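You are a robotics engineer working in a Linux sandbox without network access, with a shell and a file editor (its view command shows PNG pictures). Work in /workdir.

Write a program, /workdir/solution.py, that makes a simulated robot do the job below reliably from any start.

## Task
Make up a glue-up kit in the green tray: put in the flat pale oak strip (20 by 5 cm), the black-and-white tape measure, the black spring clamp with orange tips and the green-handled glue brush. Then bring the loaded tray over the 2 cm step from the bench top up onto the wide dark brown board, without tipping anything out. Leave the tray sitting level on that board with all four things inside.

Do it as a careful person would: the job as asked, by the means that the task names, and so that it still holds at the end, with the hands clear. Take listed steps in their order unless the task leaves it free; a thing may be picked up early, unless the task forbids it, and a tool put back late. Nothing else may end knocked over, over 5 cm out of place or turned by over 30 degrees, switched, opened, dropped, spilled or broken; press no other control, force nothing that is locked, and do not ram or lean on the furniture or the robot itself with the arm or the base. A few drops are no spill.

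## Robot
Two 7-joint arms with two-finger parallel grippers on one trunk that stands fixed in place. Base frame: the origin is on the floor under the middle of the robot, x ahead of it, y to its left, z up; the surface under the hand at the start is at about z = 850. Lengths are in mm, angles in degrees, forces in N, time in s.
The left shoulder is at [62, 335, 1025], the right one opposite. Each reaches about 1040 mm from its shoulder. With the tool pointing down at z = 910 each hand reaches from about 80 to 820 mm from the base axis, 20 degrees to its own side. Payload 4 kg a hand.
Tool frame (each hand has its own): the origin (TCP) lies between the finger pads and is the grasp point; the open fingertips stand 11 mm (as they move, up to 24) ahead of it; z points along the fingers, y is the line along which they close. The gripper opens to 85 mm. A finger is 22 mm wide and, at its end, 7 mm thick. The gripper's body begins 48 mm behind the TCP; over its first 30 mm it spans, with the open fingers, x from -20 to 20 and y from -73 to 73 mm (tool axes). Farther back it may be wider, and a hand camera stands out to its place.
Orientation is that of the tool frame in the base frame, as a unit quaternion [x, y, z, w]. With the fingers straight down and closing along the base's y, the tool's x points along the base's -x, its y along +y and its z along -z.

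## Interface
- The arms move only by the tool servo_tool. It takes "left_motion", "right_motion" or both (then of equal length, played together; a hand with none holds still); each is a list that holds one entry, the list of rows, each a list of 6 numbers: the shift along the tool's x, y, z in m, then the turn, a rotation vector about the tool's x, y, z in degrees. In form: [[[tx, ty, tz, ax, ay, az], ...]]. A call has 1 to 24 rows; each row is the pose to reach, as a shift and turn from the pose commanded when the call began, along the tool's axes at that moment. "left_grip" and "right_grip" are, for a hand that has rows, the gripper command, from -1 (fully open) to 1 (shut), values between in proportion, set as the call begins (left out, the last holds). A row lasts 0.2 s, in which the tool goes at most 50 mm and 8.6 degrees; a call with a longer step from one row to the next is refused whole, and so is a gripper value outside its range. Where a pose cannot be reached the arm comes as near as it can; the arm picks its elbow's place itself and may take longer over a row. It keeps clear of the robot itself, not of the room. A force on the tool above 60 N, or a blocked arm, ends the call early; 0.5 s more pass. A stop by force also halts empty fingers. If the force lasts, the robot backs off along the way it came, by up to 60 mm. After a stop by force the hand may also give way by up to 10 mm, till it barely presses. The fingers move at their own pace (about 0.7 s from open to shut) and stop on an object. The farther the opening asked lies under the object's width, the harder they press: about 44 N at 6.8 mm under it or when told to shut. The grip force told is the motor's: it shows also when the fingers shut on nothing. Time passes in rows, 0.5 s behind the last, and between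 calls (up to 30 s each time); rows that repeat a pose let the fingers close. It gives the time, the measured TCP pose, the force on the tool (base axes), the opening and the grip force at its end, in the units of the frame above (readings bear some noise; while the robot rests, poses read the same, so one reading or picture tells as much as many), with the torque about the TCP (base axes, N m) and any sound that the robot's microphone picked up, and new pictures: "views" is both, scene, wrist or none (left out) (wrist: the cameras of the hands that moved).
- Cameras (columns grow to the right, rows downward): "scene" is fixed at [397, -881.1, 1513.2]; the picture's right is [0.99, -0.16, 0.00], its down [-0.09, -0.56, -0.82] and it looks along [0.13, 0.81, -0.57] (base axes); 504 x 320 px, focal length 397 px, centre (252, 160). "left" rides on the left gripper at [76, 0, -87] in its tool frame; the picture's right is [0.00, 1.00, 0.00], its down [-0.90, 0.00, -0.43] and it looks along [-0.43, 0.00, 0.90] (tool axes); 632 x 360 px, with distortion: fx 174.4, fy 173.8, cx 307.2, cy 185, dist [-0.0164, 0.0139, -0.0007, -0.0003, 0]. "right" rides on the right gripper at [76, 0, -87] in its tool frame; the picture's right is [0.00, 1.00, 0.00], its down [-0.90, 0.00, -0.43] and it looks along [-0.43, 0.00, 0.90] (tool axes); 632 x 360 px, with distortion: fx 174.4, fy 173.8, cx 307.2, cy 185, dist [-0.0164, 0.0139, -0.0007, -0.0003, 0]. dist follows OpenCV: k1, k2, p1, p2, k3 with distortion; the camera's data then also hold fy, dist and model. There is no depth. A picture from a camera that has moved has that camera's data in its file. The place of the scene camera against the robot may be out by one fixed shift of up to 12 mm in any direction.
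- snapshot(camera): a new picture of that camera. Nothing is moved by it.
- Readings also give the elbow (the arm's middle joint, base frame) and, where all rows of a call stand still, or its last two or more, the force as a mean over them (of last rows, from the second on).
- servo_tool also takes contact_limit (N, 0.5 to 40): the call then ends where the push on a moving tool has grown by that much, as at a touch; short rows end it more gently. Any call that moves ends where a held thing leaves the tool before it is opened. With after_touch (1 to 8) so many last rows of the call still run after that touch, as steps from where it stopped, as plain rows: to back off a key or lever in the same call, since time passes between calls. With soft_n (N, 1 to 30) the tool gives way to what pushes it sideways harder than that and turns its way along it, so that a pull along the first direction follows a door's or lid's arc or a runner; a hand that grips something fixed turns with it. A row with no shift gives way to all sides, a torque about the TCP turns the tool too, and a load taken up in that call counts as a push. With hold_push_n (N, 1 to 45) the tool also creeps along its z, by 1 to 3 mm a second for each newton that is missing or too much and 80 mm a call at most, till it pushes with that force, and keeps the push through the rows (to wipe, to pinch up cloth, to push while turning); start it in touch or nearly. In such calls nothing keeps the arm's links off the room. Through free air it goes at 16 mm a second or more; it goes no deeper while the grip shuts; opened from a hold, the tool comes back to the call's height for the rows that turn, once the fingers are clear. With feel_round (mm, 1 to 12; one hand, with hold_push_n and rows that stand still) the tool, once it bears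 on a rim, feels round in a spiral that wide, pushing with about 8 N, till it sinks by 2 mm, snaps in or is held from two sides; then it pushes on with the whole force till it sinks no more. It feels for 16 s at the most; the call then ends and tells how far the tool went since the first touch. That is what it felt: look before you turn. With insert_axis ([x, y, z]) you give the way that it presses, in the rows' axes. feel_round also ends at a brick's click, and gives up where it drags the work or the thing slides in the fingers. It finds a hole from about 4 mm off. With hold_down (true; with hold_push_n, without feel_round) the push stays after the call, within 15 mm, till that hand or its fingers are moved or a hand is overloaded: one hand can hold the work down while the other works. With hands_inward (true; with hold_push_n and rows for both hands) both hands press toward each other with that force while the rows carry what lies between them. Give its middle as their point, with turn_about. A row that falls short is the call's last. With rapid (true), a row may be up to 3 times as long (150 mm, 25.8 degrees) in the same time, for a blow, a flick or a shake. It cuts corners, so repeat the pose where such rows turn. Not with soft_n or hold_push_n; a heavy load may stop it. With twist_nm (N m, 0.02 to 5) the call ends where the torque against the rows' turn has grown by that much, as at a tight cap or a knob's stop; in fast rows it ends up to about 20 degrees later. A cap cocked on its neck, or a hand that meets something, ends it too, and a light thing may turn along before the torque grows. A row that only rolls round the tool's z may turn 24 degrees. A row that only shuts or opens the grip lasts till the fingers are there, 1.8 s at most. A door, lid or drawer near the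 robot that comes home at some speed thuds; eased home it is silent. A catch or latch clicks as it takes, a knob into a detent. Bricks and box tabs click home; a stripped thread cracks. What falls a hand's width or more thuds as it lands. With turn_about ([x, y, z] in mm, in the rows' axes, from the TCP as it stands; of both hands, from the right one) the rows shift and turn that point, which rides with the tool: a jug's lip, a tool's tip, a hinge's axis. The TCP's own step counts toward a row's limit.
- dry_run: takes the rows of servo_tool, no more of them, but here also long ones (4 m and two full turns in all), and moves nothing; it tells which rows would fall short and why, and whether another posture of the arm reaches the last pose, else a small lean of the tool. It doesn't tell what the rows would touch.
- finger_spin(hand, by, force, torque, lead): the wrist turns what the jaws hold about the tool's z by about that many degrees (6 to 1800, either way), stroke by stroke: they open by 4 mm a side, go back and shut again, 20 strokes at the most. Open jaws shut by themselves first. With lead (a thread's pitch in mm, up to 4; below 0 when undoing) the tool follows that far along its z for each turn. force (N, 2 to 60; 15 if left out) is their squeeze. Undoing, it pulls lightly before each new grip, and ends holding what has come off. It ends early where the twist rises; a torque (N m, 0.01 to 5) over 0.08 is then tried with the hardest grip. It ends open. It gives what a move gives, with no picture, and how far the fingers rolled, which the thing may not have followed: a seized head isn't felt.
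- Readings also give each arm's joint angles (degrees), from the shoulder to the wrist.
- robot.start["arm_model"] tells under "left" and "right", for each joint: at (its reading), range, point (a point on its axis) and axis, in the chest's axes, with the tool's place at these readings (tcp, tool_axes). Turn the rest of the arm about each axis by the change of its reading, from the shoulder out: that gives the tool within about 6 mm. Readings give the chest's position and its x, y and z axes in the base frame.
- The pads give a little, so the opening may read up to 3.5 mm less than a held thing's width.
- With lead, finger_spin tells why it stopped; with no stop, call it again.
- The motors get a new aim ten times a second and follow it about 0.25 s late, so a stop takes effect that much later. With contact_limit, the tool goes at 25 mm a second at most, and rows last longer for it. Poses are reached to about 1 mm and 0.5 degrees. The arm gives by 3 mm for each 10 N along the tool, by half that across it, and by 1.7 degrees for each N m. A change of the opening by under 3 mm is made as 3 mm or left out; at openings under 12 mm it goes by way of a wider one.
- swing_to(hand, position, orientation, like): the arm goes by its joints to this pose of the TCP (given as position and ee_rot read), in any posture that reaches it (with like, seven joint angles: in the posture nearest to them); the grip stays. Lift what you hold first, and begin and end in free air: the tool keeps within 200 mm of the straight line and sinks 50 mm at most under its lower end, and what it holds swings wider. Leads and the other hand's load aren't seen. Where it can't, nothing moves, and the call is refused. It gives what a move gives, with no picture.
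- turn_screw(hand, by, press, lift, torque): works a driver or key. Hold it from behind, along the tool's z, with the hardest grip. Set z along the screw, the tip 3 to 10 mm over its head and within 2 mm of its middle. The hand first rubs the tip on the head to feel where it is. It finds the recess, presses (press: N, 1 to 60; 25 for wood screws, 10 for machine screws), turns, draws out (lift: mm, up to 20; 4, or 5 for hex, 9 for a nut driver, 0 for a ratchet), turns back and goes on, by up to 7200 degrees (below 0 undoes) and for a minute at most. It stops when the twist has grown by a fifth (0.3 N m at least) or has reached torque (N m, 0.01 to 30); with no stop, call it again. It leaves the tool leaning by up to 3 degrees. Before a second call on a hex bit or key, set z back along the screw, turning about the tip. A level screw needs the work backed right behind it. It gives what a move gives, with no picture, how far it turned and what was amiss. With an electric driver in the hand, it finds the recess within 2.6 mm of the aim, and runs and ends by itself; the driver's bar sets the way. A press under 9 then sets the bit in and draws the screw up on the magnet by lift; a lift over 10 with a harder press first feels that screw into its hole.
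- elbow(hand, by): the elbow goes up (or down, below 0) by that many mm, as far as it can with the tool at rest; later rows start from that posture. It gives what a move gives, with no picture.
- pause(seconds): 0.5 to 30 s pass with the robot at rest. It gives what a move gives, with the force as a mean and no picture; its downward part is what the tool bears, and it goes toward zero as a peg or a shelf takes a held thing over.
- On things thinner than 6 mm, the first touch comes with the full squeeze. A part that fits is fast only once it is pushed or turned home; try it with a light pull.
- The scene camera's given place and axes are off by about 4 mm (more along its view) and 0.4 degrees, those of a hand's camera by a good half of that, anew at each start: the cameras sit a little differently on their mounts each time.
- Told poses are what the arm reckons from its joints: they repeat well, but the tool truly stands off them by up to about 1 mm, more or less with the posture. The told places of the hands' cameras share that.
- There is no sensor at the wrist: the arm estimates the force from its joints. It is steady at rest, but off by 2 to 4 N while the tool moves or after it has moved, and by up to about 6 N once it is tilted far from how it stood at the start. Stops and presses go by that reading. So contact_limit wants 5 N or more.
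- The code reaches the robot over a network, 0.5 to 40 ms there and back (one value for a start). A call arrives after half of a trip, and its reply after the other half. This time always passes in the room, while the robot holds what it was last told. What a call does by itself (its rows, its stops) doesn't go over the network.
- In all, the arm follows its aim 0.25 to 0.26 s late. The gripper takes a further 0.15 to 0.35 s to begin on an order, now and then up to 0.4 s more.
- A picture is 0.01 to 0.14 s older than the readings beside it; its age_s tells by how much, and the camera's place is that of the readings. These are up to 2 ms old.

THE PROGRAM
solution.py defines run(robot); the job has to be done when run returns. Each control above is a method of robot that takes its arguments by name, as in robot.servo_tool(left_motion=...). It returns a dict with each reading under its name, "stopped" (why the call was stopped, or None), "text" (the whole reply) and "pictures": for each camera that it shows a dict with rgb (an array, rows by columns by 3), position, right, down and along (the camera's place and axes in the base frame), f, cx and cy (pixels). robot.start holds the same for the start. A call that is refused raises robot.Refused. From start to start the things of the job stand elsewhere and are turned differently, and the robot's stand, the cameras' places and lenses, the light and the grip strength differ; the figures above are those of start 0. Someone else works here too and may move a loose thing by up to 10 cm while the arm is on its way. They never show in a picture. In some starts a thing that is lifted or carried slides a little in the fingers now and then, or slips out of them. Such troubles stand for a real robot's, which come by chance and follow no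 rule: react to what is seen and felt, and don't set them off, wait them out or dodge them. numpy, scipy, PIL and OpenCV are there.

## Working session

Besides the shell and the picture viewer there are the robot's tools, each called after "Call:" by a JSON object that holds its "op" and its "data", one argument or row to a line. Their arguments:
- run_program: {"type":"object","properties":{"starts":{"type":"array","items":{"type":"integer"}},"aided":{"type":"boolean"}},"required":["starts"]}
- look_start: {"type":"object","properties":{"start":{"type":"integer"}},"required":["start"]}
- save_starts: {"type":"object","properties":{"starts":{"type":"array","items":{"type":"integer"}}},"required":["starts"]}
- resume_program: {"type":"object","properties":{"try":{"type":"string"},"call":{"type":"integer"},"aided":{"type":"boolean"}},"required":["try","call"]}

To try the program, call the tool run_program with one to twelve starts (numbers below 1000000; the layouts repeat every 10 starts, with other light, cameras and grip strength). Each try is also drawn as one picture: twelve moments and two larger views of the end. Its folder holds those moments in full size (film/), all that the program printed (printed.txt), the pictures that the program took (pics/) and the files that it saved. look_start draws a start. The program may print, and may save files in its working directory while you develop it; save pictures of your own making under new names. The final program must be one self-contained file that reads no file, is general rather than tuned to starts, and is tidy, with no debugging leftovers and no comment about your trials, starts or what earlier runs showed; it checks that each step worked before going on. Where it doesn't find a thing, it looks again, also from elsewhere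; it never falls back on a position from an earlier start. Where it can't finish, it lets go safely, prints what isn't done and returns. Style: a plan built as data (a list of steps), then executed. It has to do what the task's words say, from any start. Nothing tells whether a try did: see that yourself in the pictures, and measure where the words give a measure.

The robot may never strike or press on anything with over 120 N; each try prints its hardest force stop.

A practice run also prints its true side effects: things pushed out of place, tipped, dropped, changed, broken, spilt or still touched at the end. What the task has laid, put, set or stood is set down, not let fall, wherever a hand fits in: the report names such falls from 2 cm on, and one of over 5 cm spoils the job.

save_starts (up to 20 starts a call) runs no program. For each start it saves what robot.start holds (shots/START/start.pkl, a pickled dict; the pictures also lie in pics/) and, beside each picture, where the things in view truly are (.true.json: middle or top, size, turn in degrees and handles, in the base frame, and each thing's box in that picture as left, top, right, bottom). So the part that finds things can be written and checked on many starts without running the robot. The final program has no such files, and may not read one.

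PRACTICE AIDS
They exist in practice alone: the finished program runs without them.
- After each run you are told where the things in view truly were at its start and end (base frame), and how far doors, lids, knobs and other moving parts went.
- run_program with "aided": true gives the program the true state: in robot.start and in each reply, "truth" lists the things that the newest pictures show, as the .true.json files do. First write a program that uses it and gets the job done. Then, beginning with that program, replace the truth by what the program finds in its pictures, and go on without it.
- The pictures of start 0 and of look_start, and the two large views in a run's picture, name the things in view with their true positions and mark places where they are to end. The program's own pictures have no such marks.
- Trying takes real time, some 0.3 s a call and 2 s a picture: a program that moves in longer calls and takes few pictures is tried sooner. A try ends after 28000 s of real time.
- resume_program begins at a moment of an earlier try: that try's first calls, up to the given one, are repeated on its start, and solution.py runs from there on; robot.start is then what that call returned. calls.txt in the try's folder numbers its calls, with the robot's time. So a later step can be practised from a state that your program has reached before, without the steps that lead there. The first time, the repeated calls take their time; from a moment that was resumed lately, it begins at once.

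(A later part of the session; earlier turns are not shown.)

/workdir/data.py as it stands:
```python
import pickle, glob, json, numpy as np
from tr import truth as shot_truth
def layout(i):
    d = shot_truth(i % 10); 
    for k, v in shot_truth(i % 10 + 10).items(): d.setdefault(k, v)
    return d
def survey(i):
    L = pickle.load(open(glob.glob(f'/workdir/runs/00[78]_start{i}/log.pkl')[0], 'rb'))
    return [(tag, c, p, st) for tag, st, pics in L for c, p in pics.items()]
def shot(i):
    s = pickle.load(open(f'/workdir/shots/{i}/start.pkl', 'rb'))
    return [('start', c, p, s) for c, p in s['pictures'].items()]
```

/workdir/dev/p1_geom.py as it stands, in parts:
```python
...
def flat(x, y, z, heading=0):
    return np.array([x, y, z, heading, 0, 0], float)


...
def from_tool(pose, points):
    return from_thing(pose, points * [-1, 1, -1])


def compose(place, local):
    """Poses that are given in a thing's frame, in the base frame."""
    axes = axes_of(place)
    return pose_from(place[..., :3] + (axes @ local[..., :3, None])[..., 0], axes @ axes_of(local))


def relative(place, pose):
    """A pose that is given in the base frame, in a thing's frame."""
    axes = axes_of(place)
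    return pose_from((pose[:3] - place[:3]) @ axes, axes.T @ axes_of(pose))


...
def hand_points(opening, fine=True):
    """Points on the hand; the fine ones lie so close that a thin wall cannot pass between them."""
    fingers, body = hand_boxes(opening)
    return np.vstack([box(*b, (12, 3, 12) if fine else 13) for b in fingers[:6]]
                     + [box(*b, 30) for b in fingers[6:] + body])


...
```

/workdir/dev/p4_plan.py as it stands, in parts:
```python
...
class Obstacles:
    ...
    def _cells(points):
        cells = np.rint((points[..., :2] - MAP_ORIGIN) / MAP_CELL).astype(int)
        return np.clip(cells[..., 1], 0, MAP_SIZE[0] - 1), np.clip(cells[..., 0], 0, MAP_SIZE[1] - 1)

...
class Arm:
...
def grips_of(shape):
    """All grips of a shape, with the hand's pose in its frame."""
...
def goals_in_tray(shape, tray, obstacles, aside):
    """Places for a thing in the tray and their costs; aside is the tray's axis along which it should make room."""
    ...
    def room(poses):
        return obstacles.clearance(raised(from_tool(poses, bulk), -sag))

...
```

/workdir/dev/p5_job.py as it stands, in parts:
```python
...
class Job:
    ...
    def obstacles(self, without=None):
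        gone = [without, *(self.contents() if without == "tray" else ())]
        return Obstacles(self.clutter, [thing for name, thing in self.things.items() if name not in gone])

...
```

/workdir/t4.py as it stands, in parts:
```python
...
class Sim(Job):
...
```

```bash
cd /workdir/dev; cat p2_view.py p3_find.py
```

```text
# ---------------------------------------------------------------- pictures

def ramp(value, none, full):
    return np.clip((value - none) / (full - none), 0, 1)


def sample(image, pixels):
    """The image's values at these pixels (any leading shape), 0 outside it."""
    out = cv2.remap(image, pixels.reshape(-1, pixels.shape[-2], 2).astype(np.float32), None, cv2.INTER_LINEAR)
    return out.reshape(pixels.shape[:-1] + image.shape[2:])


def ground(area, cell, z):
    """A lattice of points over area (x from, x to, y from, y to), rows by y and columns by x."""
    x, y = np.meshgrid(np.arange(area[0], area[1], cell), np.arange(area[2], area[3], cell))
    return np.stack([x, y, np.full(x.shape, z)], -1).astype(np.float32)


class View:
    """One picture, with the robot masked out and its colours told against the bench's own."""

    def __init__(self, picture, robot_bulk):
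        self.lens = picture
        self.eye = np.asarray(picture["position"], np.float32)
        self.axes = np.array([picture["right"], picture["down"], picture["along"]], np.float32).T
        self.on_hand = "dist" in picture
        rgb = picture["rgb"].astype(np.float32)
        self.clear = self._unhidden(robot_bulk)
        self.tone = np.log((cv2.GaussianBlur(rgb, (0, 0), 0.6) + 4) / (self._bench_colour(rgb) + 4))
        self.on_bench = self.clear
        self.maps = {}

    def confine(self, area):
        """Leaves out what lies beyond the bench, for all but the vivid colours."""
        points = ground(np.add(area, [14, -10, 14, -10]), 4, BENCH).reshape(-1, 3)
        pixels = self.pixels(points[(points - self.eye) @ self.axes[:, 2] > 15])
        inside = cv2.fillConvexPoly(np.zeros_like(self.clear), cv2.convexHull(pixels.astype(np.int32)), 1)
        self.on_bench = self.clear * inside
        return self

    def without(self, cover):
        """The same view, less what a convex cloud of points covers."""
        view, free = copy.copy(self), self._unhidden([cover])
        view.clear, view.on_bench = self.clear * free, self.on_bench * free
        return view

    def mask(self, kind):
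        return self.clear if kind in ("green", "orange", "pencil") else self.on_bench

    def pixels(self, points):
        local = (np.asarray(points, np.float32) - self.eye) @ self.axes
        depth = np.maximum(local[..., 2], 1e-3)
        x, y = np.clip(local[..., 0] / depth, -3, 3), np.clip(local[..., 1] / depth, -3, 3)
        if self.on_hand:
            k1, k2, p1, p2, k3 = (float(k) for k in self.lens["dist"])
            r2 = np.minimum(x * x + y * y, 6)
            scale = 1 + r2 * (k1 + r2 * (k2 + r2 * k3))
            x, y = (x * scale + 2 * p1 * x * y + p2 * (r2 + 2 * x * x),
                    y * scale + 2 * p2 * x * y + p1 * (r2 + 2 * y * y))
        return np.stack([self.lens["cx"] + self.lens["f"] * x,
                         self.lens["cy"] + self.lens.get("fy", self.lens["f"]) * y], -1)

    def weight(self, kind, points):
        """How much this view counts at these points: 0 where hidden, more where it sees finely."""
        ray = np.asarray(points, np.float32) - self.eye
        far = np.linalg.norm(ray, axis=-1)
        fine = self.lens["f"] / far * np.abs(ray[..., 2]) / far
        return sample(self.mask(kind), self.pixels(points)) * fine * (1 if self.on_hand else 0.7)

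    def _unhidden(self, bulk):
        hidden = np.zeros(self.lens["rgb"].shape[:2], np.uint8)
        for points in bulk:
            own_housing = np.linalg.norm(points - self.eye, axis=1).min() < 20
            points = points[(points - self.eye) @ self.axes[:, 2] > 15]
            if len(points) > 2 and not own_housing:
                cv2.fillConvexPoly(hidden, cv2.convexHull(self.pixels(points).astype(np.int32)), 1)
        hidden = cv2.dilate(hidden, np.ones((9, 9), np.uint8))
        hidden[[0, 1, -2, -1]] = hidden[:, [0, 1, -2, -1]] = 1
        return (1 - hidden).astype(np.float32)

    def _bench_colour(self, rgb):
        pixels = self.pixels(ground(WORK_AREA, 8, BENCH))
        seen = sample(rgb, pixels)[sample(self.clear, pixels) > 0.9]
        red, green, blue = seen.T
        wood = seen[(red > green) & (green > 1.12 * blue) & (green > 0.75 * red) & (red > 110)]
        return np.median(wood, axis=0) if len(wood) > 20 else np.float32([212, 186, 137])

    def colour(self, kind, blur=0):
        """How much each pixel looks like that kind of surface, from 0 to 1."""
        if (kind, blur) not in self.maps:
            if blur:
                self.maps[kind, blur] = cv2.GaussianBlur(self.colour(kind), (0, 0), blur)
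            else:
                red, light, blue = np.moveaxis(self.tone, -1, 0)
                self.maps[kind, blur] = COLOURS[kind](light, red - light, blue - light)
        return self.maps[kind, blur]


# Each rule takes a pixel's lightness, redness and blueness as logarithms against the bench's colour.
COLOURS = {
    "any": lambda l, r, b: np.stack([l, r, 1.5 * b], -1),
    "green": lambda l, r, b: ramp(-r - np.maximum(b, 0), 0.12, 0.45),
    "brown": lambda l, r, b: np.min([ramp(l, -0.22, -0.4), ramp(r + b, 0.07, 0.16), ramp(b, -0.08, 0),
                                     ramp(r, -0.02, 0.05), ramp(r, 0.4, 0.3)], axis=0),
    "orange": lambda l, r, b: ramp(r + 0.3 * np.minimum(b + 0.15, 0) + 0.25 * np.minimum(l + 0.3, 0), 0.11, 0.24),
    "grey": lambda l, r, b: np.min([np.maximum(ramp(b - r, 0.13, 0.3), ramp(l, -1.0, -1.5) * ramp(r, 0.22, 0.1)),
                                    ramp(b, 0.62, 0.48), ramp(r, -0.45, -0.3),
                                    np.maximum(ramp(l, 0.05, -0.1), ramp(b, 0.19, 0.25))], axis=0),
    "black": lambda l, r, b: ramp(l, -0.7, -1.2) * ramp(r, 0.12, 0) * ramp(r, -0.5, -0.35),
    "white": lambda l, r, b: ramp(l, -0.45, -0.2) * ramp(b, 0.13, 0.22) * ramp(r, -0.35, -0.25),
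    "pencil": lambda l, r, b: np.min([ramp(r, 0.03, 0.11), ramp(b, -0.1, -0.23), ramp(l, 0.15, -0.05)], axis=0),
    "oak": lambda l, r, b: np.min([ramp(b, 0.0, -0.08), ramp(b, -0.5, -0.35), ramp(r, -0.25, -0.15),
                                   ramp(r, 0.25, 0.17)], axis=0),
    "bench": lambda l, r, b: np.min([ramp(l, -0.6, -0.4), ramp(abs(r), 0.16, 0.1), ramp(b - r, 0.22, 0.14),
                                     ramp(b, -0.3, -0.2)], axis=0),
    "wood": lambda l, r, b: np.min([ramp(b - r, 0.25, 0.15), ramp(b + 0.8 * r, -0.38, -0.25), ramp(r, -0.25, -0.15),
                                    ramp(l, -1.5, -1.1)], axis=0),
    "clutter": lambda l, r, b: 1 - np.max([COLOURS[kind](l, r, b) for kind in ("wood", "green", "brown")]
                                          + [ramp(l, 0.04, 0.12)], axis=0),
}


def robot_bulk(readings, shoulders):
    """Both arms as a list of convex point clouds."""
    bulk = []
    for hand in HANDS:
        pose = hand_pose(readings, hand)
        fingers, body = hand_boxes(min(readings[hand + "_finger_gap"], 85))
        bulk += [from_tool(pose, box(*b, 20)) for b in fingers + body]
        joints = [shoulders[hand] - [0, 0, 280], shoulders[hand], np.array(readings[hand + "_elbow"]),
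                  backed(pose, WRIST_TO_TCP)[:3]]
        link = box(*[(-42, 42)] * 3)
        bulk += [np.vstack([a + link, b + link]) for a, b in zip(joints[:-1], joints[1:])]
    return bulk


def mount_error(view, pose, opening):
    """How far a hand camera sits from its told place (tool frame), found by fitting the edges of the finger pads."""
    tip, face, back = fingertip(opening), opening / 2 + 1, opening / 2 + 7.4
    pad = np.array([(11, back, tip - 37), (11, face, tip - 37), (-11, face, tip - 37),
                    (-11, face, tip), (11, face, tip), (11, back, tip)])
    lines = pad[[(0, 1), (1, 2), (2, 3), (3, 4), (4, 5), (5, 0), (1, 4)], :]
    lines = np.vstack([lines, lines * [1, -1, 1]])
    points = np.linspace(lines[:, 0], lines[:, 1], 9, axis=1)[:, 1:-1].reshape(-1, 3)
    along = np.repeat(np.diff(view.pixels(from_tool(pose, lines)), axis=1)[:, 0], 7, axis=0)
    lengths = np.linalg.norm(along, axis=1)
    normals = along[:, ::-1] * [1, -1] / lengths[:, None]
    error = np.zeros(3)
    for step, blur in ((3, 1.8), (1, 1.0), (0.3, 0.7)):
        trials = error + step * combinations(*[range(-3, 4)] * 3)
        pixels, image = view.pixels(from_tool(pose, points - trials[:, None])), view.colour("any", blur)
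        contrast = np.abs(sample(image, pixels + blur * normals) - sample(image, pixels - blur * normals))[..., 0]
        error = trials[np.argmax(contrast / (contrast + 0.6) @ lengths)]
    return error


# ---------------------------------------------------------------- the things

@dataclasses.dataclass
class Hold:
    """A way to take hold: the jaws close across a line through `middle`, the fingertips at its height."""
    middle: tuple
    width: float
    play: float = 0     # how far along the line the grip may lie
    bearing: float = 0
    cost: float = 0


@dataclasses.dataclass(eq=False)
class Shape:
    """A thing as it lies: how it looks, the room it takes up and the ways to take hold of it."""
    parts: list             # (colour, corners of a convex part in the thing's frame)
    least: float            # the share of its outline that the pictures must bear out
    solids: list = None     # its convex pieces, where these differ from the parts
    holds: tuple = ()
    period: float = 180     # it looks the same after this turn
    marks: tuple = ()       # (colour, its usual share of the thing's area at the least)
    by_edges: bool = False  # fitted by any edges rather than by those of its colour
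    cell: float = 3         # the pitch of the search for it
    turns: tuple = (0,)     # turns to try where its plan tells little

    def __post_init__(self):
        self.solids = self.solids or [corners for _, corners in self.parts]
        self.corners = np.vstack(self.solids)
        self.radius = np.hypot(*self.corners[:, :2].T).max()
        self.height = self.corners[:, 2].max()
        self.sole = np.vstack([plan_points(solid) for solid in self.solids])


def plan_points(corners):
    """Points that cover a convex piece's plan, at z = 0."""
    ring = cv2.convexHull(np.float32(corners[:, :2]))[:, 0]
    ring = np.pad(np.vstack([ring, ring[:1]]), ((0, 0), (0, 2)))
    edge, coarse = (subdivide(ring, pitch, 1)[:, :3] for pitch in (8, 24))
    return np.vstack([edge, *(edge.mean(0) + share * (coarse - edge.mean(0)) for share in (0.25, 0.6))])


def bar(a, b, half, z):
    """A level bar from a to b."""
    a, b = np.array(a, float), np.array(b, float)
    side = half * np.array([a[1] - b[1], b[0] - a[0]]) / np.linalg.norm(b - a)
    return np.array([[*(end + s * side), h] for end in (a, b) for s in (1, -1) for h in z])


def tray_shape():
    (u, v), floor = TRAY_INSIDE + 1.5, box((-119, 119), (-79, 79), (0, TRAY_FLOOR))
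    ring = [(u, v), (-u, v), (-u, -v), (u, -v)]
    walls = [bar(a, b, 1.5, (0, TRAY_RIM)) for a, b in zip(ring, ring[1:] + ring[:1])]
    holds = [Hold((0, side * v, z), 3, 42, cost=cost) for side in (1, -1) for z, cost in ((14, 0), (20, 8))]
    return Shape([("green", box((-119.5, 119.5), (-79.5, 79.5), (0, TRAY_RIM)))], 0.33, [floor] + walls, holds,
                 marks=(("green", 0.55),), cell=6)


def cup_shape():
    pencils = [("pencil", np.vstack([box((r - 3, r + 3), (-3, 3), (z,)) for r, z in ends]) @ spin(2, bearing))
               for bearing in range(0, 360, 60) for ends in (((24, 60), (31, 95)), ((31, 95), (39, 130)))]
    return Shape(pencils, 0.12, [np.float32([53, 0, 158]) @ spin(2, np.arange(0, 360, 20))], period=60)


def clamp_shape():
    arm = [("orange", bar((-76, 38.5), (-32, 34.5), 5, (3, 20))),
           ("grey", bar((-34, 27), (-5, 21.5), 6, (5, 18))),
           ("grey", bar((-5, 21.5), (46, 19), 6.5, (5, 18))),
           ("grey", bar((46, 19), (62, 12), 5, (6, 17)))]
    jaws = ("orange", box((54, 75), (-7.5, 7.5), (4, 19)))
    parts = arm + [(colour, corners * [1, -1, 1]) for colour, corners in arm] + [jaws]
    return Shape(parts, 0.17, holds=[Hold((19, 0, 4), 57, 6)], period=360)


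def tape_shapes():
    """The tape measure standing, and lying on its side."""
    profile = [(-33, 0), (33, 0)] + [(33.5 * math.cos(a), 33.5 + 33.5 * math.sin(a)) for a in np.linspace(0, np.pi, 9)]
    marks = (("black", 0.15), ("white", 0.05))
    return [Shape([("grey", np.array([(u, v, z) for u, z in profile for v in (-16, 16)]))], 0.26,
                  holds=[Hold((0, 0, 24), 32), Hold((0, 0, 24), 67, bearing=90, cost=25)], marks=marks,
                  turns=range(0, 180, 30)),
            Shape([("grey", np.array([(u, v - 33.5, z) for u, v in profile for z in (1, 32)]))], 0.26,
                  holds=[Hold((0, 0, 8), 67, bearing=bearing) for bearing in (0, 90)], period=360, marks=marks,
                  turns=range(0, 360, 40))]


def brush_shape():
    parts = [("green", box((-30, 97), (-7, 7), (2, 11))), ("grey", box((-60, -31), (-7, 7), (2, 11)))]
    return Shape(parts, 0.26, [box((-96, 97), (-8, 8), (0, 12))], [Hold((-5, 0, 2.5), 16, 42)], period=360)


def plank_shape(colour, size, least, **more):
    u, v, z = size[0] / 2, size[1] / 2, size[2]
    faces = [(colour, box((-u, u), (-v, v), heights)) for heights in ((0, z), (z,))]
    return Shape(faces, least, [faces[0][1]], marks=((colour, 0.35),), by_edges=True, **more)


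# Each thing has one shape for each way it can lie.
SHAPES = {
    "board": [plank_shape("brown", (420, 140, 22), 0.35, cell=6)],
    "tray": [tray_shape()],
    "cup": [cup_shape()],
    "strip": [plank_shape("oak", (200, 50, 18), 0.33, holds=[Hold((0, 0, 3), 50, 30)])],
    "tape": tape_shapes(),
    "clamp": [clamp_shape()],
    "brush": [brush_shape()],
}


# ---------------------------------------------------------------- finding things

SLIDES = flat_places(range(-2, 3), range(-2, 3), 0, range(-2, 3))
LEANS = combinations(*[(-1, 0, 1)] * 6)


@dataclasses.dataclass(eq=False)
class Sighting:
    shape: Shape
    place: np.ndarray
    quality: float = 0      # the share of its outline that the pictures bear out
    seen: float = 0         # how many whole outlines were in view

    def cover(self):
        """The room that it takes up, even if it hangs a little lower."""
        return from_thing(self.place, np.vstack([self.shape.corners, raised(self.shape.corners, -12)]))


def fused(views, colour, points, process=None):
    """The views' weighted verdict on this colour at a lattice of points."""
    total = weights = 0
    for view in views:
        weight, image = view.weight(colour, points), sample(view.colour(colour), view.pixels(points))
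        if process:
            weight, image = weight[..., None], process(image)
        total, weights = total + weight * image, weights + weight
    return total / (weights + 0.01)


def edges(image):
    """An image's edges as two layers, the cosine and sine of twice their bearing; faint ones count less."""
    dy, dx = np.gradient(np.atleast_3d(cv2.GaussianBlur(np.float32(image), (0, 0), 0.6)), axis=(0, 1))
    xx, yy, xy = (dx * dx).sum(-1), (dy * dy).sum(-1), (dx * dy).sum(-1)
    return np.stack([xx - yy, 2 * xy], -1) / (xx + yy + 0.04 ** 2)[..., None]


def footprint(corners, origin, cell, size):
    mask = np.zeros(size, np.uint8)
    hull = cv2.convexHull(np.round((corners[:, :2] - origin) / cell * 16).astype(np.int32))
    return cv2.fillConvexPoly(mask, hull, 1, shift=4)


def disc(cells):
    return cv2.getStructuringElement(cv2.MORPH_ELLIPSE, (2 * cells + 1, 2 * cells + 1))


def bench_area(views):
    """The bench top's extent: x from, x to, y from, y to."""
    points = ground(WORK_AREA, 5, BENCH)
    top = cv2.morphologyEx(np.uint8(fused(views, "bench", points) > 0.5), cv2.MORPH_OPEN, disc(5))
    _, labels, stats, _ = cv2.connectedComponentsWithStats(top)
    top = labels == 1 + stats[1:, cv2.CC_STAT_AREA].argmax()
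    x, y = (line[share > 0.08 * share.max()]
            for line, share in ((points[0, :, 0], top.sum(0)), (points[:, 0, 1], top.sum(1))))
    return np.array([x[0], x[-1], y[0], y[-1]], float)


def likely_places(shape, views, area, z, count):
    """Slides the shape's plan over the bench, at every turn, and gives the best matches."""
    cell, half = shape.cell, int(shape.radius / shape.cell) + 6
    if min(area[1] - area[0], area[3] - area[2]) < 10:
        return []
    wide = np.add(area, np.array([-1, 1, -1, 1]) * half * cell)
    layers = {}
    for colour, corners in shape.parts:
        layers.setdefault((colour, corners[:, 2].mean().round()), []).append(corners)
    maps = {key: fused(views, key[0], ground(wide, cell, z + key[1])) for key in layers}
    marks = [fused(views, colour, ground(wide, cell, z + shape.height / 2)) / share for colour, share in shape.marks]
    if shape.by_edges:
        lines = fused(views, "any", ground(wide, cell, z + shape.height), edges)
    yaws = np.arange(0, shape.period, 4 if shape.by_edges else 6 if shape.radius > 60 else 15)
    scores = []
    for yaw in yaws:
        score = 0
        for key, parts in layers.items():
            inside = np.max([footprint(c @ spin(2, -yaw), -half * cell, cell, (2 * half + 1,) * 2) for c in parts], 0)
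            ring = cv2.dilate(inside, disc(4)) - cv2.dilate(inside, disc(1))
            kernel = np.float32(inside / inside.sum() - 0.8 * ring / ring.sum())
            score = score + cv2.matchTemplate(maps[key], kernel, cv2.TM_CCORR) / len(layers)
        if shape.by_edges:
            kernel = edges(inside / 8)
            score = score + 2 * cv2.matchTemplate(lines, kernel / np.linalg.norm(kernel, axis=-1).sum(), cv2.TM_CCORR)
        for mark in marks:
            score = score * np.minimum(cv2.matchTemplate(mark, np.float32(inside / inside.sum()), cv2.TM_CCORR), 1)
        scores.append(score)
    best, turn = np.max(scores, 0), np.argmax(scores, 0)
    places = []
    for _ in range(count):
        row, column = np.unravel_index(best.argmax(), best.shape)
        places.append(flat(area[0] + column * cell, area[2] + row * cell, z, yaws[turn[row, column]]))
        cv2.circle(best, (int(column), int(row)), 8, -9, -1)
    return places


def outline(view, corners, place):
    """Points of a part's outline in this view (thing's frame), their outward normals and weights."""
    pixels = view.pixels(from_thing(place, corners))
    ring = cv2.convexHull(pixels, returnPoints=False)[:, 0]
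    points, normals, lengths = [], [], []
    for a, b in zip(ring, np.roll(ring, -1)):
        edge, length = pixels[b] - pixels[a], np.linalg.norm(corners[b] - corners[a])
        count = int(min(length / 8, 14)) + 1
        normal = np.array([edge[1], -edge[0]]) / (np.linalg.norm(edge) + 1e-6)
        points.extend(np.linspace(corners[a], corners[b], 2 * count + 1)[1::2])
        normals.extend([normal * np.sign(normal @ (pixels[a] - pixels.mean(0)))] * count)
        lengths.extend([min(length / count, 8)] * count)
    return np.array(points), np.array(normals), np.array(lengths)


def agreement(shape, views, place, trials, blur):
    """For each trial place, the share of the outline that the views bear out; and how much is in view."""
    total, weights, seen = collections.Counter(), collections.Counter(), 0
    for view in views:
        shown, whole = 0, 1e-6
        for colour, corners in shape.parts:
            points, normals, lengths = outline(view, corners, place)
            weight = lengths * view.weight(colour, from_thing(place, points))
            whole, shown = whole + lengths.sum(), shown + lengths[weight > 0].sum()
            if not weight.any():
                continue
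            pixels, across = view.pixels(from_thing(trials, points)), 1.5 * blur * normals
            image = view.colour("any" if shape.by_edges else colour, blur)
            step = sample(image, pixels - across) - sample(image, pixels + across)
            if shape.by_edges:
                along = across[:, ::-1] * [1, -1]
                drift = np.linalg.norm(sample(image, pixels - along) - sample(image, pixels + along), axis=-1)
                step = np.linalg.norm(step, axis=-1)
                step = (step - drift) / (step + drift + 0.08)
            total[colour] = total[colour] + step @ weight
            weights[colour] += weight.sum()
        seen += shown / whole
    shares = sum((total[colour] / math.sqrt(weights[colour]) for colour in total), np.zeros(len(trials)))
    return shares / (sum(map(math.sqrt, weights.values())) + 1e-6), seen


def fit(shape, views, place, stages=(4, 4, 1.3, 0.5), steps=SLIDES):
    """Moves the shape from a rough place, in ever finer steps, till its outline suits the views."""
    scale = np.append([1, 1, 1], 57 / np.array([shape.radius, shape.radius, max(shape.corners[:, 1].max(), 25)]))
    for step in stages:
        trials = place + steps * step * scale
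        share, seen = agreement(shape, views, place, trials, 1.6 if step > 2 else 1.0)
        best = np.argmax(share - 1e-3 * step * np.abs(steps).sum(1))
        place = trials[best]
    sighting = Sighting(shape, place, share[best], seen)
    for colour, usual in shape.marks:
        sighting.quality *= min(colour_share(sighting, views, colour) / usual, 1)
    return sighting


def colour_share(sighting, views, colour):
    """The share of the thing's area in the pictures that has this colour."""
    total, weights = 0, 1e-6
    corners = from_thing(sighting.place, sighting.shape.corners)
    for view in views:
        inside = footprint(view.pixels(corners), 0, 1, view.clear.shape) * view.mask(colour)
        total, weights = total + (inside * view.colour(colour)).sum(), weights + inside.sum()
    return total / weights


def best_first(sightings):
    return sorted(sightings, key=lambda sighting: -sighting.quality)


def level_sightings(shape, views, area, z):
    """Sightings of a shape that lies level at z, with its middle in this area."""
    found = []
    for place in likely_places(shape, views, area, z, 3):
        turned = best_first(fit(shape, views, place + flat(0, 0, 0, turn), (4,)) for turn in shape.turns)
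        found.append(fit(shape, views, turned[0].place))
    return found


def leaning_sightings(shape, views, area):
    """Sightings of a shape that lies on or against other things in this area."""
    rough = [fit(shape, views, place + [0, 0, 0, 0, *lean], (4,))
             for z in BENCH + np.arange(4, 60, 12) for place in likely_places(shape, views, area, z, 3)
             for lean in ((0, 0), (12, 0), (-12, 0), (0, 25), (0, -25))]
    better = [fit(shape, views, sighting.place, (5, 3, 3), LEANS) for sighting in best_first(rough)[:10]]
    found = [fit(shape, views, sighting.place, (3, 1.5, 1.5, 1.5, 0.7), LEANS) for sighting in best_first(better)[:4]]
    return [sighting for sighting in found if from_thing(sighting.place, shape.corners)[:, 2].min() > BENCH - 6]


def around(place, radius):
    return np.repeat(place[:2], 2) + np.array([-1, 1, -1, 1]) * radius


def overlap(a, b):
    return np.where([True, False, True, False], np.maximum(a, b), np.minimum(a, b))


def over(thing, support):
    """Whether a thing's middle lies within the other's plan."""
    return bool((np.abs(relative(support.place, thing.place)[:2]) < support.shape.corners.max(0)[:2]).all())
```

```bash
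cd /workdir; ls . dev; cat build.sh dev/p9_dev.py; cat t4.py 2>/dev/null || cat dev/t4.py; cat lg.sh dev/lg.sh ed.py dev/ed.py 2>/dev/null
```

```text
.:
a.txt
b.txt
build.sh
col.py
data.py
dev
dev_v1
ed.py
lg.sh
mont.py
pics
proj.py
runs
sh.py
shots
solution.py
start0
t1.py
t2.py
t3.py
t4.py
t5.py
t6.py
t7.py
t8.py
t9.py
tr.py
v
vdev.py

dev:
base.py
e1.py
e2.py
e3.py
e4.py
e5.py
e6.py
e7.py
e8.py
e9.py
p0_head.py
p1_geom.py
p2_view.py
p3_find.py
p4_plan.py
p5_job.py
p9_dev.py
#!/bin/sh
cd /workdir
cat dev/p0_head.py dev/p1_geom.py dev/p2_view.py dev/p3_find.py dev/p4_plan.py dev/p5_job.py > solution.py
if [ "$1" = dev ]; then cat dev/p9_dev.py >> solution.py; else sed -i '/DEBUG/d' solution.py; fi
python3 -c "import solution" && wc -l solution.py

# ---- development logging
import pickle, time
_LOG, _PICS, _T = [], [], {}
_NAMES={'tray':'green order tray','board':'short walnut board','cup':'pencil cup','strip':'oak offcut','tape':'tape measure','clamp':'spring clamp','brush':'glue brush'}
def _f(x): return ','.join(f'{v:.0f}' if abs(v)>=10 else f'{v:.1f}' for v in x)
def _say(*a):
    _LOG.append(' '.join(map(str,a)))
def _truth(n):
    t=_T.get(_NAMES[n])
    if not t: return None
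    p=flat(*t['centre'][:2],t['foot_top_z'][0],t['yaw'])
    if n=='clamp': p=compose(p,flat(0,-21.5,0))
    return p
_call=Rig.call
def _call2(self,control,**k):
    self.n=getattr(self,'n',0)+1
    r=_call(self,control,**k)
    if r.get('truth'):
        _T.clear(); _T.update({x['name']:x for x in r['truth']})
    if control=='snapshot':
        j=_JOB[0]
        _PICS.append((self.n,k['camera'],r['pictures'][k['camera']],{a:b for a,b in self.readings.items() if a not in('pictures','text','truth')},dict(_T),
            {n:(SHAPES[n].index(s.shape),s.place.copy()) for n,s in j.things.items()},(j.held.name,j.held_place()) if j.held else None,dict(self.offsets)))
        _say(f"  #{self.n} snap {k['camera']} pic{len(_PICS)-1}")
    else:
        h=k.get('hand') or ('left' if 'left_motion' in k else 'right')
        held=getattr(_JOB[0],'held',None); extra=''
        if held and _truth(held.name) is not None:
            d=relative(_JOB[0].held_place(),_truth(held.name))[:4]; d[3]=wrap(d[3],180)
            extra=f"inhand {_f(d)} tilt {_T[_NAMES[held.name]]['tilt']}"
        _say(f"  #{self.n} t{r['t']} {control[:5]} {h[0]} {_f(self.pose(h))} m{reach_margin(self.shoulders[h],self.pose(h)):.0f} gap {self.gap(h)} F {_f(r[h+'_contact_force'])} J {_f(np.array(r[h+'_joint angles'])[[0,2,4,5,6]])}",
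             'limit' if 'contact_limit' in k else '', 'STOP '+r['stopped'].split('):')[-1][:28 if 'contact_limit' in k else 150] if r['stopped'] else '', 'FAR' if 'far as the arm can' in r['text'] else '', extra, ('SOUND '+str(r.get('sound'))) if r.get('sound') else '')
    return r
Rig.call=_call2
_locate=Job.locate
def _locate2(self,name,views,**k):
    old=self.things[name].place.copy() if name in self.things else None
    ok=_locate(self,name,views,**k); t=_truth(name); s=self.things.get(name)
    msg=f"    locate {name} {'ok' if ok else 'MISSED'}"
    if s is not None:
        msg+=f" {SHAPES[name].index(s.shape)} at {_f(s.place if s.place[4:].any() else s.place[:4])} q{s.quality:.2f} s{s.seen:.1f}"
        if old is not None: msg+=f" moved {np.hypot(*(old-s.place)[:2]):.0f}"
        if t is not None:
            d=relative(t,s.place)[:4]; d[3]=wrap(d[3],s.shape.period); msg+=f" err {_f(d)}"+(f" TILT{_T[_NAMES[name]]['tilt']}" if _T[_NAMES[name]]['tilt']>3 else '')+(' BAD' if ok and np.hypot(*d[:2])>7 or ok and (abs(d[3])>7 and name!='cup') else '')
    _say(msg); return ok
Job.locate=_locate2
def _wrap(name):
    f=getattr(Job,name)
    def g(self,*a):
        _say(name.upper(), *[(f"{x.name} {x.hand} grip {_f(x.grip['pose'][:5])} open {x.grip['opening']:.0f} goal {_f(x.goal[:4])} {'' if x.final else 'RELAY'}" if isinstance(x,Move) else x) for x in a])
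        try: return f(self,*a)
        except Setback as e:
            _say('SETBACK in',name,e); raise
    setattr(Job,name,g)
for _n in ('approach','grasp','carry','set_down','recover','look_again'): _wrap(_n)
_JOB=[None]
_init=Job.__init__
def _init2(self,robot):
    _JOB[0]=self; _init(self,robot)
Job.__init__=_init2
_run=run
def run(robot):
    t0=time.time()
    try: _run(robot)
    finally:
        _say('real',round(time.time()-t0),'cpu',round(time.process_time()))
        j=_JOB[0]
        open('dev.txt','w').write('\n'.join(_LOG)+'\n'); np.save('clutter.npy',(j.clutter-850).clip(0,255).astype(np.uint8)) if j.clutter is not None else 0; pickle.dump((_PICS,j.bench),open('log.pkl','wb'))
# offline planning with a stand-in robot that reaches every pose
from vdev import *
import sys, vdev
store=pickle.load(open('v/store.pkl','rb'))
class Fake:
    shoulders=SH
    def __init__(s): s.p={h:PARK[h].copy() for h in HANDS}; s.g={h:85 for h in HANDS}; s.width=None; s.notes=[]
    def pose(s,h): p=s.p[h].copy(); p[3]=wrap(p[3]); return p
    def gap(s,h): return s.g[h]
    def grip(s,h,o): s.g[h]=min(85,o) if o>0 or s.width is None else s.width
    def swing(s,h,p):
        m=reach_margin(SH[h],p)
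        if m<0: s.notes.append(f'swing{m:.0f}')
        s.p[h]=np.array(p,float)
    def move(s,h,way,step=34,touch=None):
        way=np.array([s.p[h],*way],float); way[:,3]=np.unwrap(way[:,3],period=360)
        if touch and abs(way[-1][2]-s.goalz+22)<1e-6: way[-1][2]+=22
        m=reach_margin(SH[h],subdivide(way,20,5)).min()
        if m<-1: s.notes.append(f'move{m:.0f}')
        s.p[h]=way[-1]; return False
class Sim(Job):
    def __init__(s,i,jit=None):
        A,H,T=store[i]; s.rig=Fake(); s.rig.goalz=0; s.bench,s.clutter=A,H; s.things={n:Sighting(SHAPES[n][k],flat(*p)) for n,(k,p) in T.items()}
        s.surveyed=True; s.reviewed=False; s.out=set(); s.held=None; s.misses={h:[] for h in HANDS}; s.trying=None; s.fallen=set(); s.txt=[]
    def look(s,*a): pass
    def review(s): s.park_all(); s.reviewed=True
    def grasp(s,m):
        s.rig.width=m.grip['width']; th=s.things[m.name]; O=s.obstacles()
        p=compose(th.place,m.grip['pose']); s.room=hand_room(O,p[None],np.array([m.grip['opening']]))[0]; s.m0=reach_margin(SH[m.hand],p); super().grasp(m); s.rig.width=None
    def set_down(s,m):
        p=compose(m.goal,m.grip['pose']); s.rig.goalz=p[2]; g=m.grip['pose']; O=s.obstacles(m.name)
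        ref=s.things['board' if m.name=='tray' else 'tray'].place
        I=lambda x:','.join(f'{v:.0f}' for v in x)
        s.txt.append(f"{m.name:5} {m.hand[0]} g({I(g[[0,1,3,4]])}) o{m.grip['opening']-m.grip['width']:.0f} r{s.room:.0f} m{s.m0:.0f}/{reach_margin(SH[m.hand],p):.0f} ->{'' if m.final else 'RELAY'}({I(relative(ref,m.goal) [:4] if m.final else m.goal[:4])}) r{hand_room(O,p[None],np.array([m.grip['width']+8]))[0]:.0f}/{O.clearance(from_thing(raised(m.goal,1),s.things[m.name].shape.sole)):.0f} {' '.join(s.rig.notes)}"); s.rig.notes=[]
        super().set_down(m)
    def slide_strip(s):
        super().slide_strip(); t=s.things['tray'].place; l=relative(t,s.things['strip'].place); l[1]=np.sign(l[1])*51; s.things['strip'].place=compose(t,l)
ROUTES=[]
_route=vdev.route
def _r(sh,a,b,bulk,O,sag,bench):
    t0=time.time(); w=_route(sh,a,b,bulk,O,sag,bench)
    if w is not None and sag>12:
        P=subdivide(w,10,4); ROUTES.append((w,bulk,O)); JOB.rig.notes.append(f"[room{O.clearance(raised(from_tool(P,bulk),-sag)).min():.0f} up{w[:,2].max()-max(a[2],b[2]):.0f} turn{w[-1,3]-w[0,3]:.0f} {time.time()-t0:.1f}s]") if apart(a,b)>30 else 0
    return w
vdev.route=_r
def picture():
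    im=None
    for w,bulk,O in ROUTES:
        if im is None: im=np.stack([np.clip((O.heights-850)*3,0,255)]*3,-1).astype(np.uint8); k=0
        if apart(w[0],w[-1])<30: continue
        c=[(0,255,255),(255,255,255),(0,128,255),(0,255,0),(255,128,0),(255,0,255)][k%6]; k+=1
        cv2.polylines(im,[((w[:,:2]-MAP_ORIGIN)/2).astype(np.int32)],False,c,2)
    ROUTES.clear(); return cv2.resize(im[::-1][70:-60],None,fx=.62,fy=.62,interpolation=cv2.INTER_AREA)
def go(job):
    global JOB; JOB=job
    tried=collections.Counter()
    while (step:=next((st for st in PLAN if not st.done(job)),None)) and tried[step]<3:
        tried[step]+=1
        try: (job.review() if step.act is Job.review else job.slide_strip() if step.act is Job.slide_strip else step.act(job))
        except Setback as e: job.txt.append('SETBACK '+step.text+' '+str(e)); break
if __name__=='__main__':
  for i in map(int,sys.argv[1:]):
    t0=time.time(); job=Sim(i); go(job); print(i,f'{time.time()-t0:.0f}s'); print('\n'.join('   '+t for t in job.txt),flush=True); cv2.imwrite(f'v/r{i}.png',picture())
#!/bin/sh
# brief log: set-downs, setbacks, doubtful sightings
for d in "$@"; do for f in /workdir/runs/$d*/dev.txt; do echo "== $f"; grep -E "^GRASP|SETBACK|BAD|MISSED|FAR|SOUND|^real|left the tool|RELAY" $f | cut -c1-135; done; done
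def sub(f,a,b,n=1):
    s=open(f'/workdir/dev/{f}.py').read(); assert s.count(a)>=1,(f,a); assert n!=1 or s.count(a)==1,(f,a,s.count(a)); open(f'/workdir/dev/{f}.py','w').write(s.replace(a,b))
def between(f,a,b,new):
    """replaces from the start of a up to (not including) b"""
    s=open(f'/workdir/dev/{f}.py').read(); i=s.index(a); j=s.index(b,i+1) if b else len(s); open(f'/workdir/dev/{f}.py','w').write(s[:i]+new+s[j:])
```

```bash
cd /workdir; cat vdev.py; cat a.txt b.txt | cut -c1-170
```

```text
from data import *
import os,time
for f in ('p0_head','p1_geom','p2_view','p3_find','p4_plan','p5_job'):
    if os.path.exists(f'/workdir/dev/{f}.py'): exec(open(f'/workdir/dev/{f}.py').read())
SH={'left':np.array([60.,330,1025]),'right':np.array([60.,-330,1025])}
def mk(V):
    vs=[View(p,robot_bulk(st,SH)) for tag,c,p,st in V]; A=bench_area(vs)
    for v in vs: v.confine(A); v.area=A
    return vs
def false(v):
    im=np.zeros(v.tone.shape,np.float32)
    for k,c in dict(green=(0,255,0),brown=(160,0,160),orange=(0,0,255),grey=(160,100,60),white=(95,155,195),pencil=(0,128,128),oak=(0,110,110)).items():
        im+=v.colour(k)[...,None]*np.float32(c)
    im=im*(0.35+0.65*v.clear[...,None])+ (1-v.clear[...,None])*np.float32([0,0,50])
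    return np.clip(im,0,255).astype(np.uint8)
NAMES={'tray':'green order tray','board':'short walnut board','cup':'pencil cup','strip':'oak offcut','tape':'tape measure','clamp':'spring clamp','brush':'glue brush'}
def true_place(n,t):
    p=flat(*t['centre'][:2],t['foot_top_z'][0],t['yaw'])
    if n=='clamp': p=compose(p,flat(0,-21.5,0)); p[2]=t['centre'][2]-12
    return p
def err(n,s,t):
    d=relative(true_place(n,t),s.place); d[3]=wrap(d[3],s.shape.period); return d
0 10s
   strip l g(0,0,180,0) o12 r6 m49/46 ->(4,-12,4,-0) r8/12 [room35 up18 turn-6 2.9s]
   tape  r g(4,0,0,-15) o22 r10 m40/34 ->(80,32,4,90) r6/10 [room73 up0 turn-79 0.0s]
   clamp l g(19,0,180,0) o22 r10 m27/42 ->(-12,-24,22,-0) r8/10 [room34 up0 turn103 3.2s]
   SETBACK put the glue brush in the tray neither hand can bring the brush to its place
1 9s
   strip l g(-3,0,180,-15) o12 r4 m26/39 ->(4,12,4,180) r6/12 [room34 up10 turn-90 2.8s]
   tape  r g(4,0,0,-15) o22 r10 m49/30 ->(76,-28,4,90) r8/14 [room134 up0 turn-27 0.0s]
   clamp r g(19,0,0,0) o22 r12 m37/46 ->(-16,24,22,-0) r8/10 [room37 up0 turn-93 3.1s]
   SETBACK put the glue brush in the tray neither hand can bring the brush to its place
2 9s
   strip r g(-3,0,180,-15) o12 r4 m49/28 ->(-4,12,4,180) r6/12 [room50 up11 turn-37 2.7s]
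   tape  r g(0,0,0,0) o22 r10 m35/38 ->(-76,-24,4,90) r8/15 [room114 up0 turn34 0.0s]
   clamp r g(19,0,180,0) o22 r12 m17/50 ->(20,24,22,180) r7/9 [room29 up0 turn70 3.0s]
   SETBACK put the glue brush in the tray neither hand can bring the brush to its place
3 5s
   strip l g(3,0,0,-15) o22 r10 m45/42 ->(4,12,4,-0) r6/12 [room34 up1 turn4 2.7s]
   tape  l g(0,4,90,-25) o18 r8 m38/43 ->(-92,-16,4,-90) r10/8 [room152 up0 turn-72 0.0s]
   clamp r g(19,0,180,0) o22 r13 m46/42 ->(20,24,22,180) r8/10 [room-13 up0 turn-209 0.0s]
   SETBACK put the glue brush in the tray neither hand can bring the brush to its place
4 8s
   strip l g(3,0,0,-15) o22 r10 m42/14 ->(-0,12,4,-0) r8/16 [room36 up0 turn28 2.8s]
   tape  l g(0,0,0,0) o22 r10 m35/28 ->(76,-24,4,90) r8/15 [room32 up0 turn106 0.0s]
   clamp r g(19,0,180,0) o22 r11 m33/29 ->(-16,24,22,-0) r8/8 [room14 up0 turn-61 0.0s]
   SETBACK put the glue brush in the tray neither hand can bring the brush to its place
5 6s
   strip l g(0,0,0,0) o22 r10 m44/38 ->(0,12,4,0) r6/16 [room36 up0 turn16 3.1s]
   tape  r g(0,0,0,0) o22 r9 m18/36 ->(-76,-32,4,90) r8/10 [room64 up0 turn137 0.0s]
   clamp l g(19,0,180,0) o22 r11 m27/33 ->(20,24,22,180) r8/10 [room67 up0 turn-129 0.0s]
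   SETBACK put the glue brush in the tray neither hand can bring the brush to its place
6 10s
   strip l g(-8,0,180,0) o12 r6 m45/34 ->(4,12,4,-0) r7/12 [room42 up0 turn59 2.7s]
   tape  r g(0,0,0,0) o22 r7 m42/35 ->(-76,-24,4,90) r8/16 move-2 [room17 up0 turn-35 0.0s]
   clamp l g(19,0,180,0) o22 r12 m26/39 ->(28,24,22,-0) r8/10 [room123 up0 turn131 0.0s]
   brush l g(16,0,0,0) o22 r10 m29/30 ->(-16,24,22,180) r6/2 [room38 up0 turn201 2.8s]
   tray  r g(9,-78,0,-35) o22 r10 m19/33 ->(0,0,22,180) r198/120 move-12 move-5 [room120 up0 turn128 0.0s]
7 12s
   strip l g(3,0,0,-15) o22 r10 m47/50 ->(-0,-12,4,-0) r6/16 [room35 up0 turn-4 2.6s]
   tape  r g(0,0,0,0) o22 r10 m39/36 ->(-76,20,4,90) r8/12 [room91 up0 turn12 0.0s]
   clamp r g(19,0,180,0) o22 r8 m48/38 ->(28,-24,22,-0) r8/9 [room18 up1 turn65 3.0s]
   brush l g(1,0,0,15) o22 r10 m48/17 ->(-16,-24,22,180) r4/2 [room37 up0 turn127 2.4s]
   tray  r g(9,78,0,-35) o22 r10 m21/14 ->(0,0,22,8) r198/128 [room128 up0 turn22 0.0s]
8 11s
   strip l g(0,0,180,0) o12 r4 m49/19 ->(8,-12,4,-0) r8/8 [room34 up0 turn87 2.6s]
   tape  r g(0,0,0,0) o22 r10 m17/37 ->(76,20,4,90) r8/12 [room34 up0 turn125 2.4s]
   clamp l g(19,0,0,0) o22 r11 m27/46 ->(-24,-24,22,-0) r8/9 [room32 up0 turn-38 3.2s]
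   SETBACK put the glue brush in the tray neither hand can bring the brush to its place
9 13s
   strip l g(-8,0,180,0) o12 r6 m50/38 ->(-0,-12,4,180) r7/15 [room31 up0 turn-158 2.6s]
   tape  r g(0,0,0,0) o22 r10 m40/40 ->(76,32,4,90) r8/11 [room38 up0 turn-95 0.0s]
   clamp l g(22,0,0,-15) o22 r13 m31/40 ->(-28,24,4,-0) r2/7 [room38 up0 turn-24 3.4s]
   brush l g(-5,0,0,0) o22 r10 m25/29 ->(-4,-36,22,-0) r15/8 [room35 up0 turn-150 2.8s]
   tray  r g(-4,78,180,-15) o12 r6 m11/50 ->(0,0,22,0) r198/138 move-16 move-8 [room72 up0 turn2 0.0s]
```

```bash
cd /workdir; grep -n "def best_pair" -A28 dev_v1/p4_plan.py; grep -n "def goals_in_tray" -A22 dev_v1/p4_plan.py; grep -n "def hand_points" -A8 dev_v1/p1_geom.py; ls runs/013_start52; cat sh.py
```

```text
120:def best_pair(arm, grips, grip_costs, goals, goal_costs, level, obstacles, bound=np.inf):
121-    """The cheapest way to set a thing down, as (cost, grip, goal); None where none is under the bound."""
122-    least = (grip_costs[:, None] + goal_costs).ravel()
123-    order, best = np.argsort(least), None
124-    for start in range(0, len(order), 1000):
125-        pairs = order[start:start + 1000]
126-        pairs = pairs[least[pairs] < bound]
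127-        if not len(pairs):
128-            break
129-        grip, goal = grips[pairs // len(goals)], goals[pairs % len(goals)]
130-        poses = compose(goal, grip["pose"])
131-        cost = least[pairs] + arm.cost(poses, compose(hover(goal, level), grip["pose"]))
132-        open_ = cost < bound
133-        room = hand_room(obstacles, poses[open_], np.minimum(grip["width"][open_] + RELEASE, 85))
134-        cost[open_] += cramped(room, 8, 0)
135-        if cost.min() < bound:
136-            bound, best = cost.min(), (cost.min(), grip[cost.argmin()], goal[cost.argmin()])
137-    return best
138-
139-
140-def onward_costs(arm, places, grips, goals, goal_costs, level, obstacles):
141-    """For each place, about what the move from there to the best goal would cost this arm."""
142-    costs = np.full(len(places), np.inf)
143-    for grip in grips[(grips["opening"] == grips["opening"].min()) & (grips["cost"] <= max(TILTS.values()))]:
144-        best = best_pair(arm, np.array([grip]), np.array([grip["cost"]]), goals, goal_costs, level, obstacles)
145-        if best:
146-            poses = compose(places, grip["pose"])
147-            costs = np.minimum(costs, best[0] + arm.cost(poses, backed(poses, LOOK_BACK),
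148-                                                         compose(hover(places, level), grip["pose"])))
152:def goals_in_tray(shape, tray, obstacles, aside):
153-    """Places for a thing in the tray and their costs; aside is the tray's axis along which it should make room."""
154-    local = combinations(range(-92, 93, 4), range(-56, 57, 4), [0], range(0, 360, 90))
155-    corners = from_thing(local, shape.corners)[..., :2]
156-    fits = (np.abs(corners) < TRAY_INSIDE - 2).all((1, 2))
157-    places, corners = compose(tray, local[fits]), corners[fits]
158-    sole = from_thing(places, shape.sole)
159-    places[:, 2] = obstacles.height(sole).max(1)
160-    sole[..., 2] = places[:, 2:3] + 1
161-    borne = np.mean([(obstacles.height(sole + shift) > sole[..., 2] - 3).mean(1)
162-                     for shift in combinations((-6, 6), (-6, 6), [0])], 0)
163-    depth = tray[2] + TRAY_RIM - places[:, 2]
164-    costs = np.where(depth > 15, cramped(obstacles.clearance(sole), 10, 1) + 60 * (1 - borne) - 0.4 * depth, np.inf)
165-    if aside is not None:
166-        costs -= 0.6 * np.maximum(corners[..., aside].min(1), -corners[..., aside].max(1))
167-    return places, costs
168-
169-
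170-def goals_on_board(shape, board, obstacles):
171-    """Places for the tray on the board, the middle and the board's own direction costing least."""
172-    local = combinations(range(-75, 76, 15), [0], [board.shape.height], np.add.outer((0, 180), range(-24, 25, 8)).flat)
173-    places = compose(board.place, local)
174-    room = obstacles.clearance(from_thing(raised(places, 1), shape.sole))
123:def hand_points(opening, pitch):
124-    fingers, body = hand_boxes(opening)
125-    return np.vstack([box(*b, pitch) for b in fingers[:6]] + [box(*b, 30) for b in fingers[6:] + body])
126-
127-
128-def reach_margin(shoulder, pose):
129-    """How far (mm or degrees) the arm, elbow up, stays from its limits at these poses."""
130-    pose = np.asarray(pose, float)
131-    axes = tool_axes(pose)
calls.txt
clutter.npy
dev.txt
film
film.png
log.pkl
pics
printed.txt
solution.py
from vdev import *
import sys
def load(run):
    P,A=pickle.load(open(glob.glob(f'/workdir/runs/{run}*/log.pkl')[0],'rb')); return P,A
if __name__=='__main__':
    P,A=load(sys.argv[1]); ims=[cv2.resize(P[int(k)][2]['rgb'][:,:,::-1],(632,360)) for k in sys.argv[2:]]
    while len(ims)%3 and len(ims)>3: ims.append(ims[0]*0)
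    cv2.imwrite('v/a.png',np.vstack([np.hstack(ims[i:i+3]) for i in range(0,len(ims),3)]))
```

```bash
cd /workdir; cat > t10.py <<'E'
from t4 import *
job=Sim(0); t=job.things['tray'].place
job.things['strip'].place=compose(t,flat(0,51,3.5,0))
job.things['tape'].place=compose(t,flat(80,-32,3.5,90))
O=job.obstacles('clamp'); sh=job.things['clamp'].shape
pl,c=goals_in_tray(sh,t,O,None)
loc=np.array([relative(t,p) for p in pl])
g=grips_of(sh); g=g[g['cost']==0][1]
for k in np.argsort(c)[:12]:
    p=compose(pl[k],g['pose']); P=from_tool(p,hand_points(65))
    r=O.room[(np.searchsorted(O.tops,P[:,2]),*O._cells(P))]
    print(loc[k][:4].round(),c[k].round(1),r.min().round(1),hand_points(65)[r.argmin()].round(),(P[r.argmin()][2]-850).round(1))
for k in [k for k in np.argsort(c) if loc[k][2]>10][:3]: print(loc[k][:4].round(),c[k].round(1))
E
python3 t10.py
```

```text
[-28. -24.   4.  -0.] -17.8 -2.0 [-14. -53. -22.] 49.4
[-24. -24.   4.  -0.] -17.8 -2.0 [-14. -53. -22.] 49.4
[-32. -24.   4.  -0.] -17.8 -2.0 [-14. -53. -22.] 49.4
[-20. -24.   4.  -0.] -16.0 -2.0 [-14. -53. -22.] 49.4
[-28. -28.   4.  -0.] -15.4 -2.0 [-14. -50. -22.] 49.4
[ -28.  -24.    4. -180.] -15.4 -2.0 [-14.  53. -22.] 49.4
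[ -24.  -24.    4. -180.] -15.4 -2.0 [-14.  53. -22.] 49.4
[ -28.  -28.    4. -180.] -15.4 -4.0 [-14.  50. -22.] 49.4
[ -24.  -28.    4. -180.] -15.4 -4.0 [-14.  50. -22.] 49.4
[-24. -28.   4.  -0.] -15.4 -2.0 [-14. -50. -22.] 49.4
[-20. -28.   4.  -0.] -15.4 -2.0 [-14. -50. -22.] 49.4
[ -36.  -24.    4. -180.] -15.4 -4.0 [-14.  56. -22.] 49.4
[-16.  24.  22.  -0.] 18.6
[-12.  24.  22.  -0.] 18.6
[-8. 24. 22. -0.] 18.6
```

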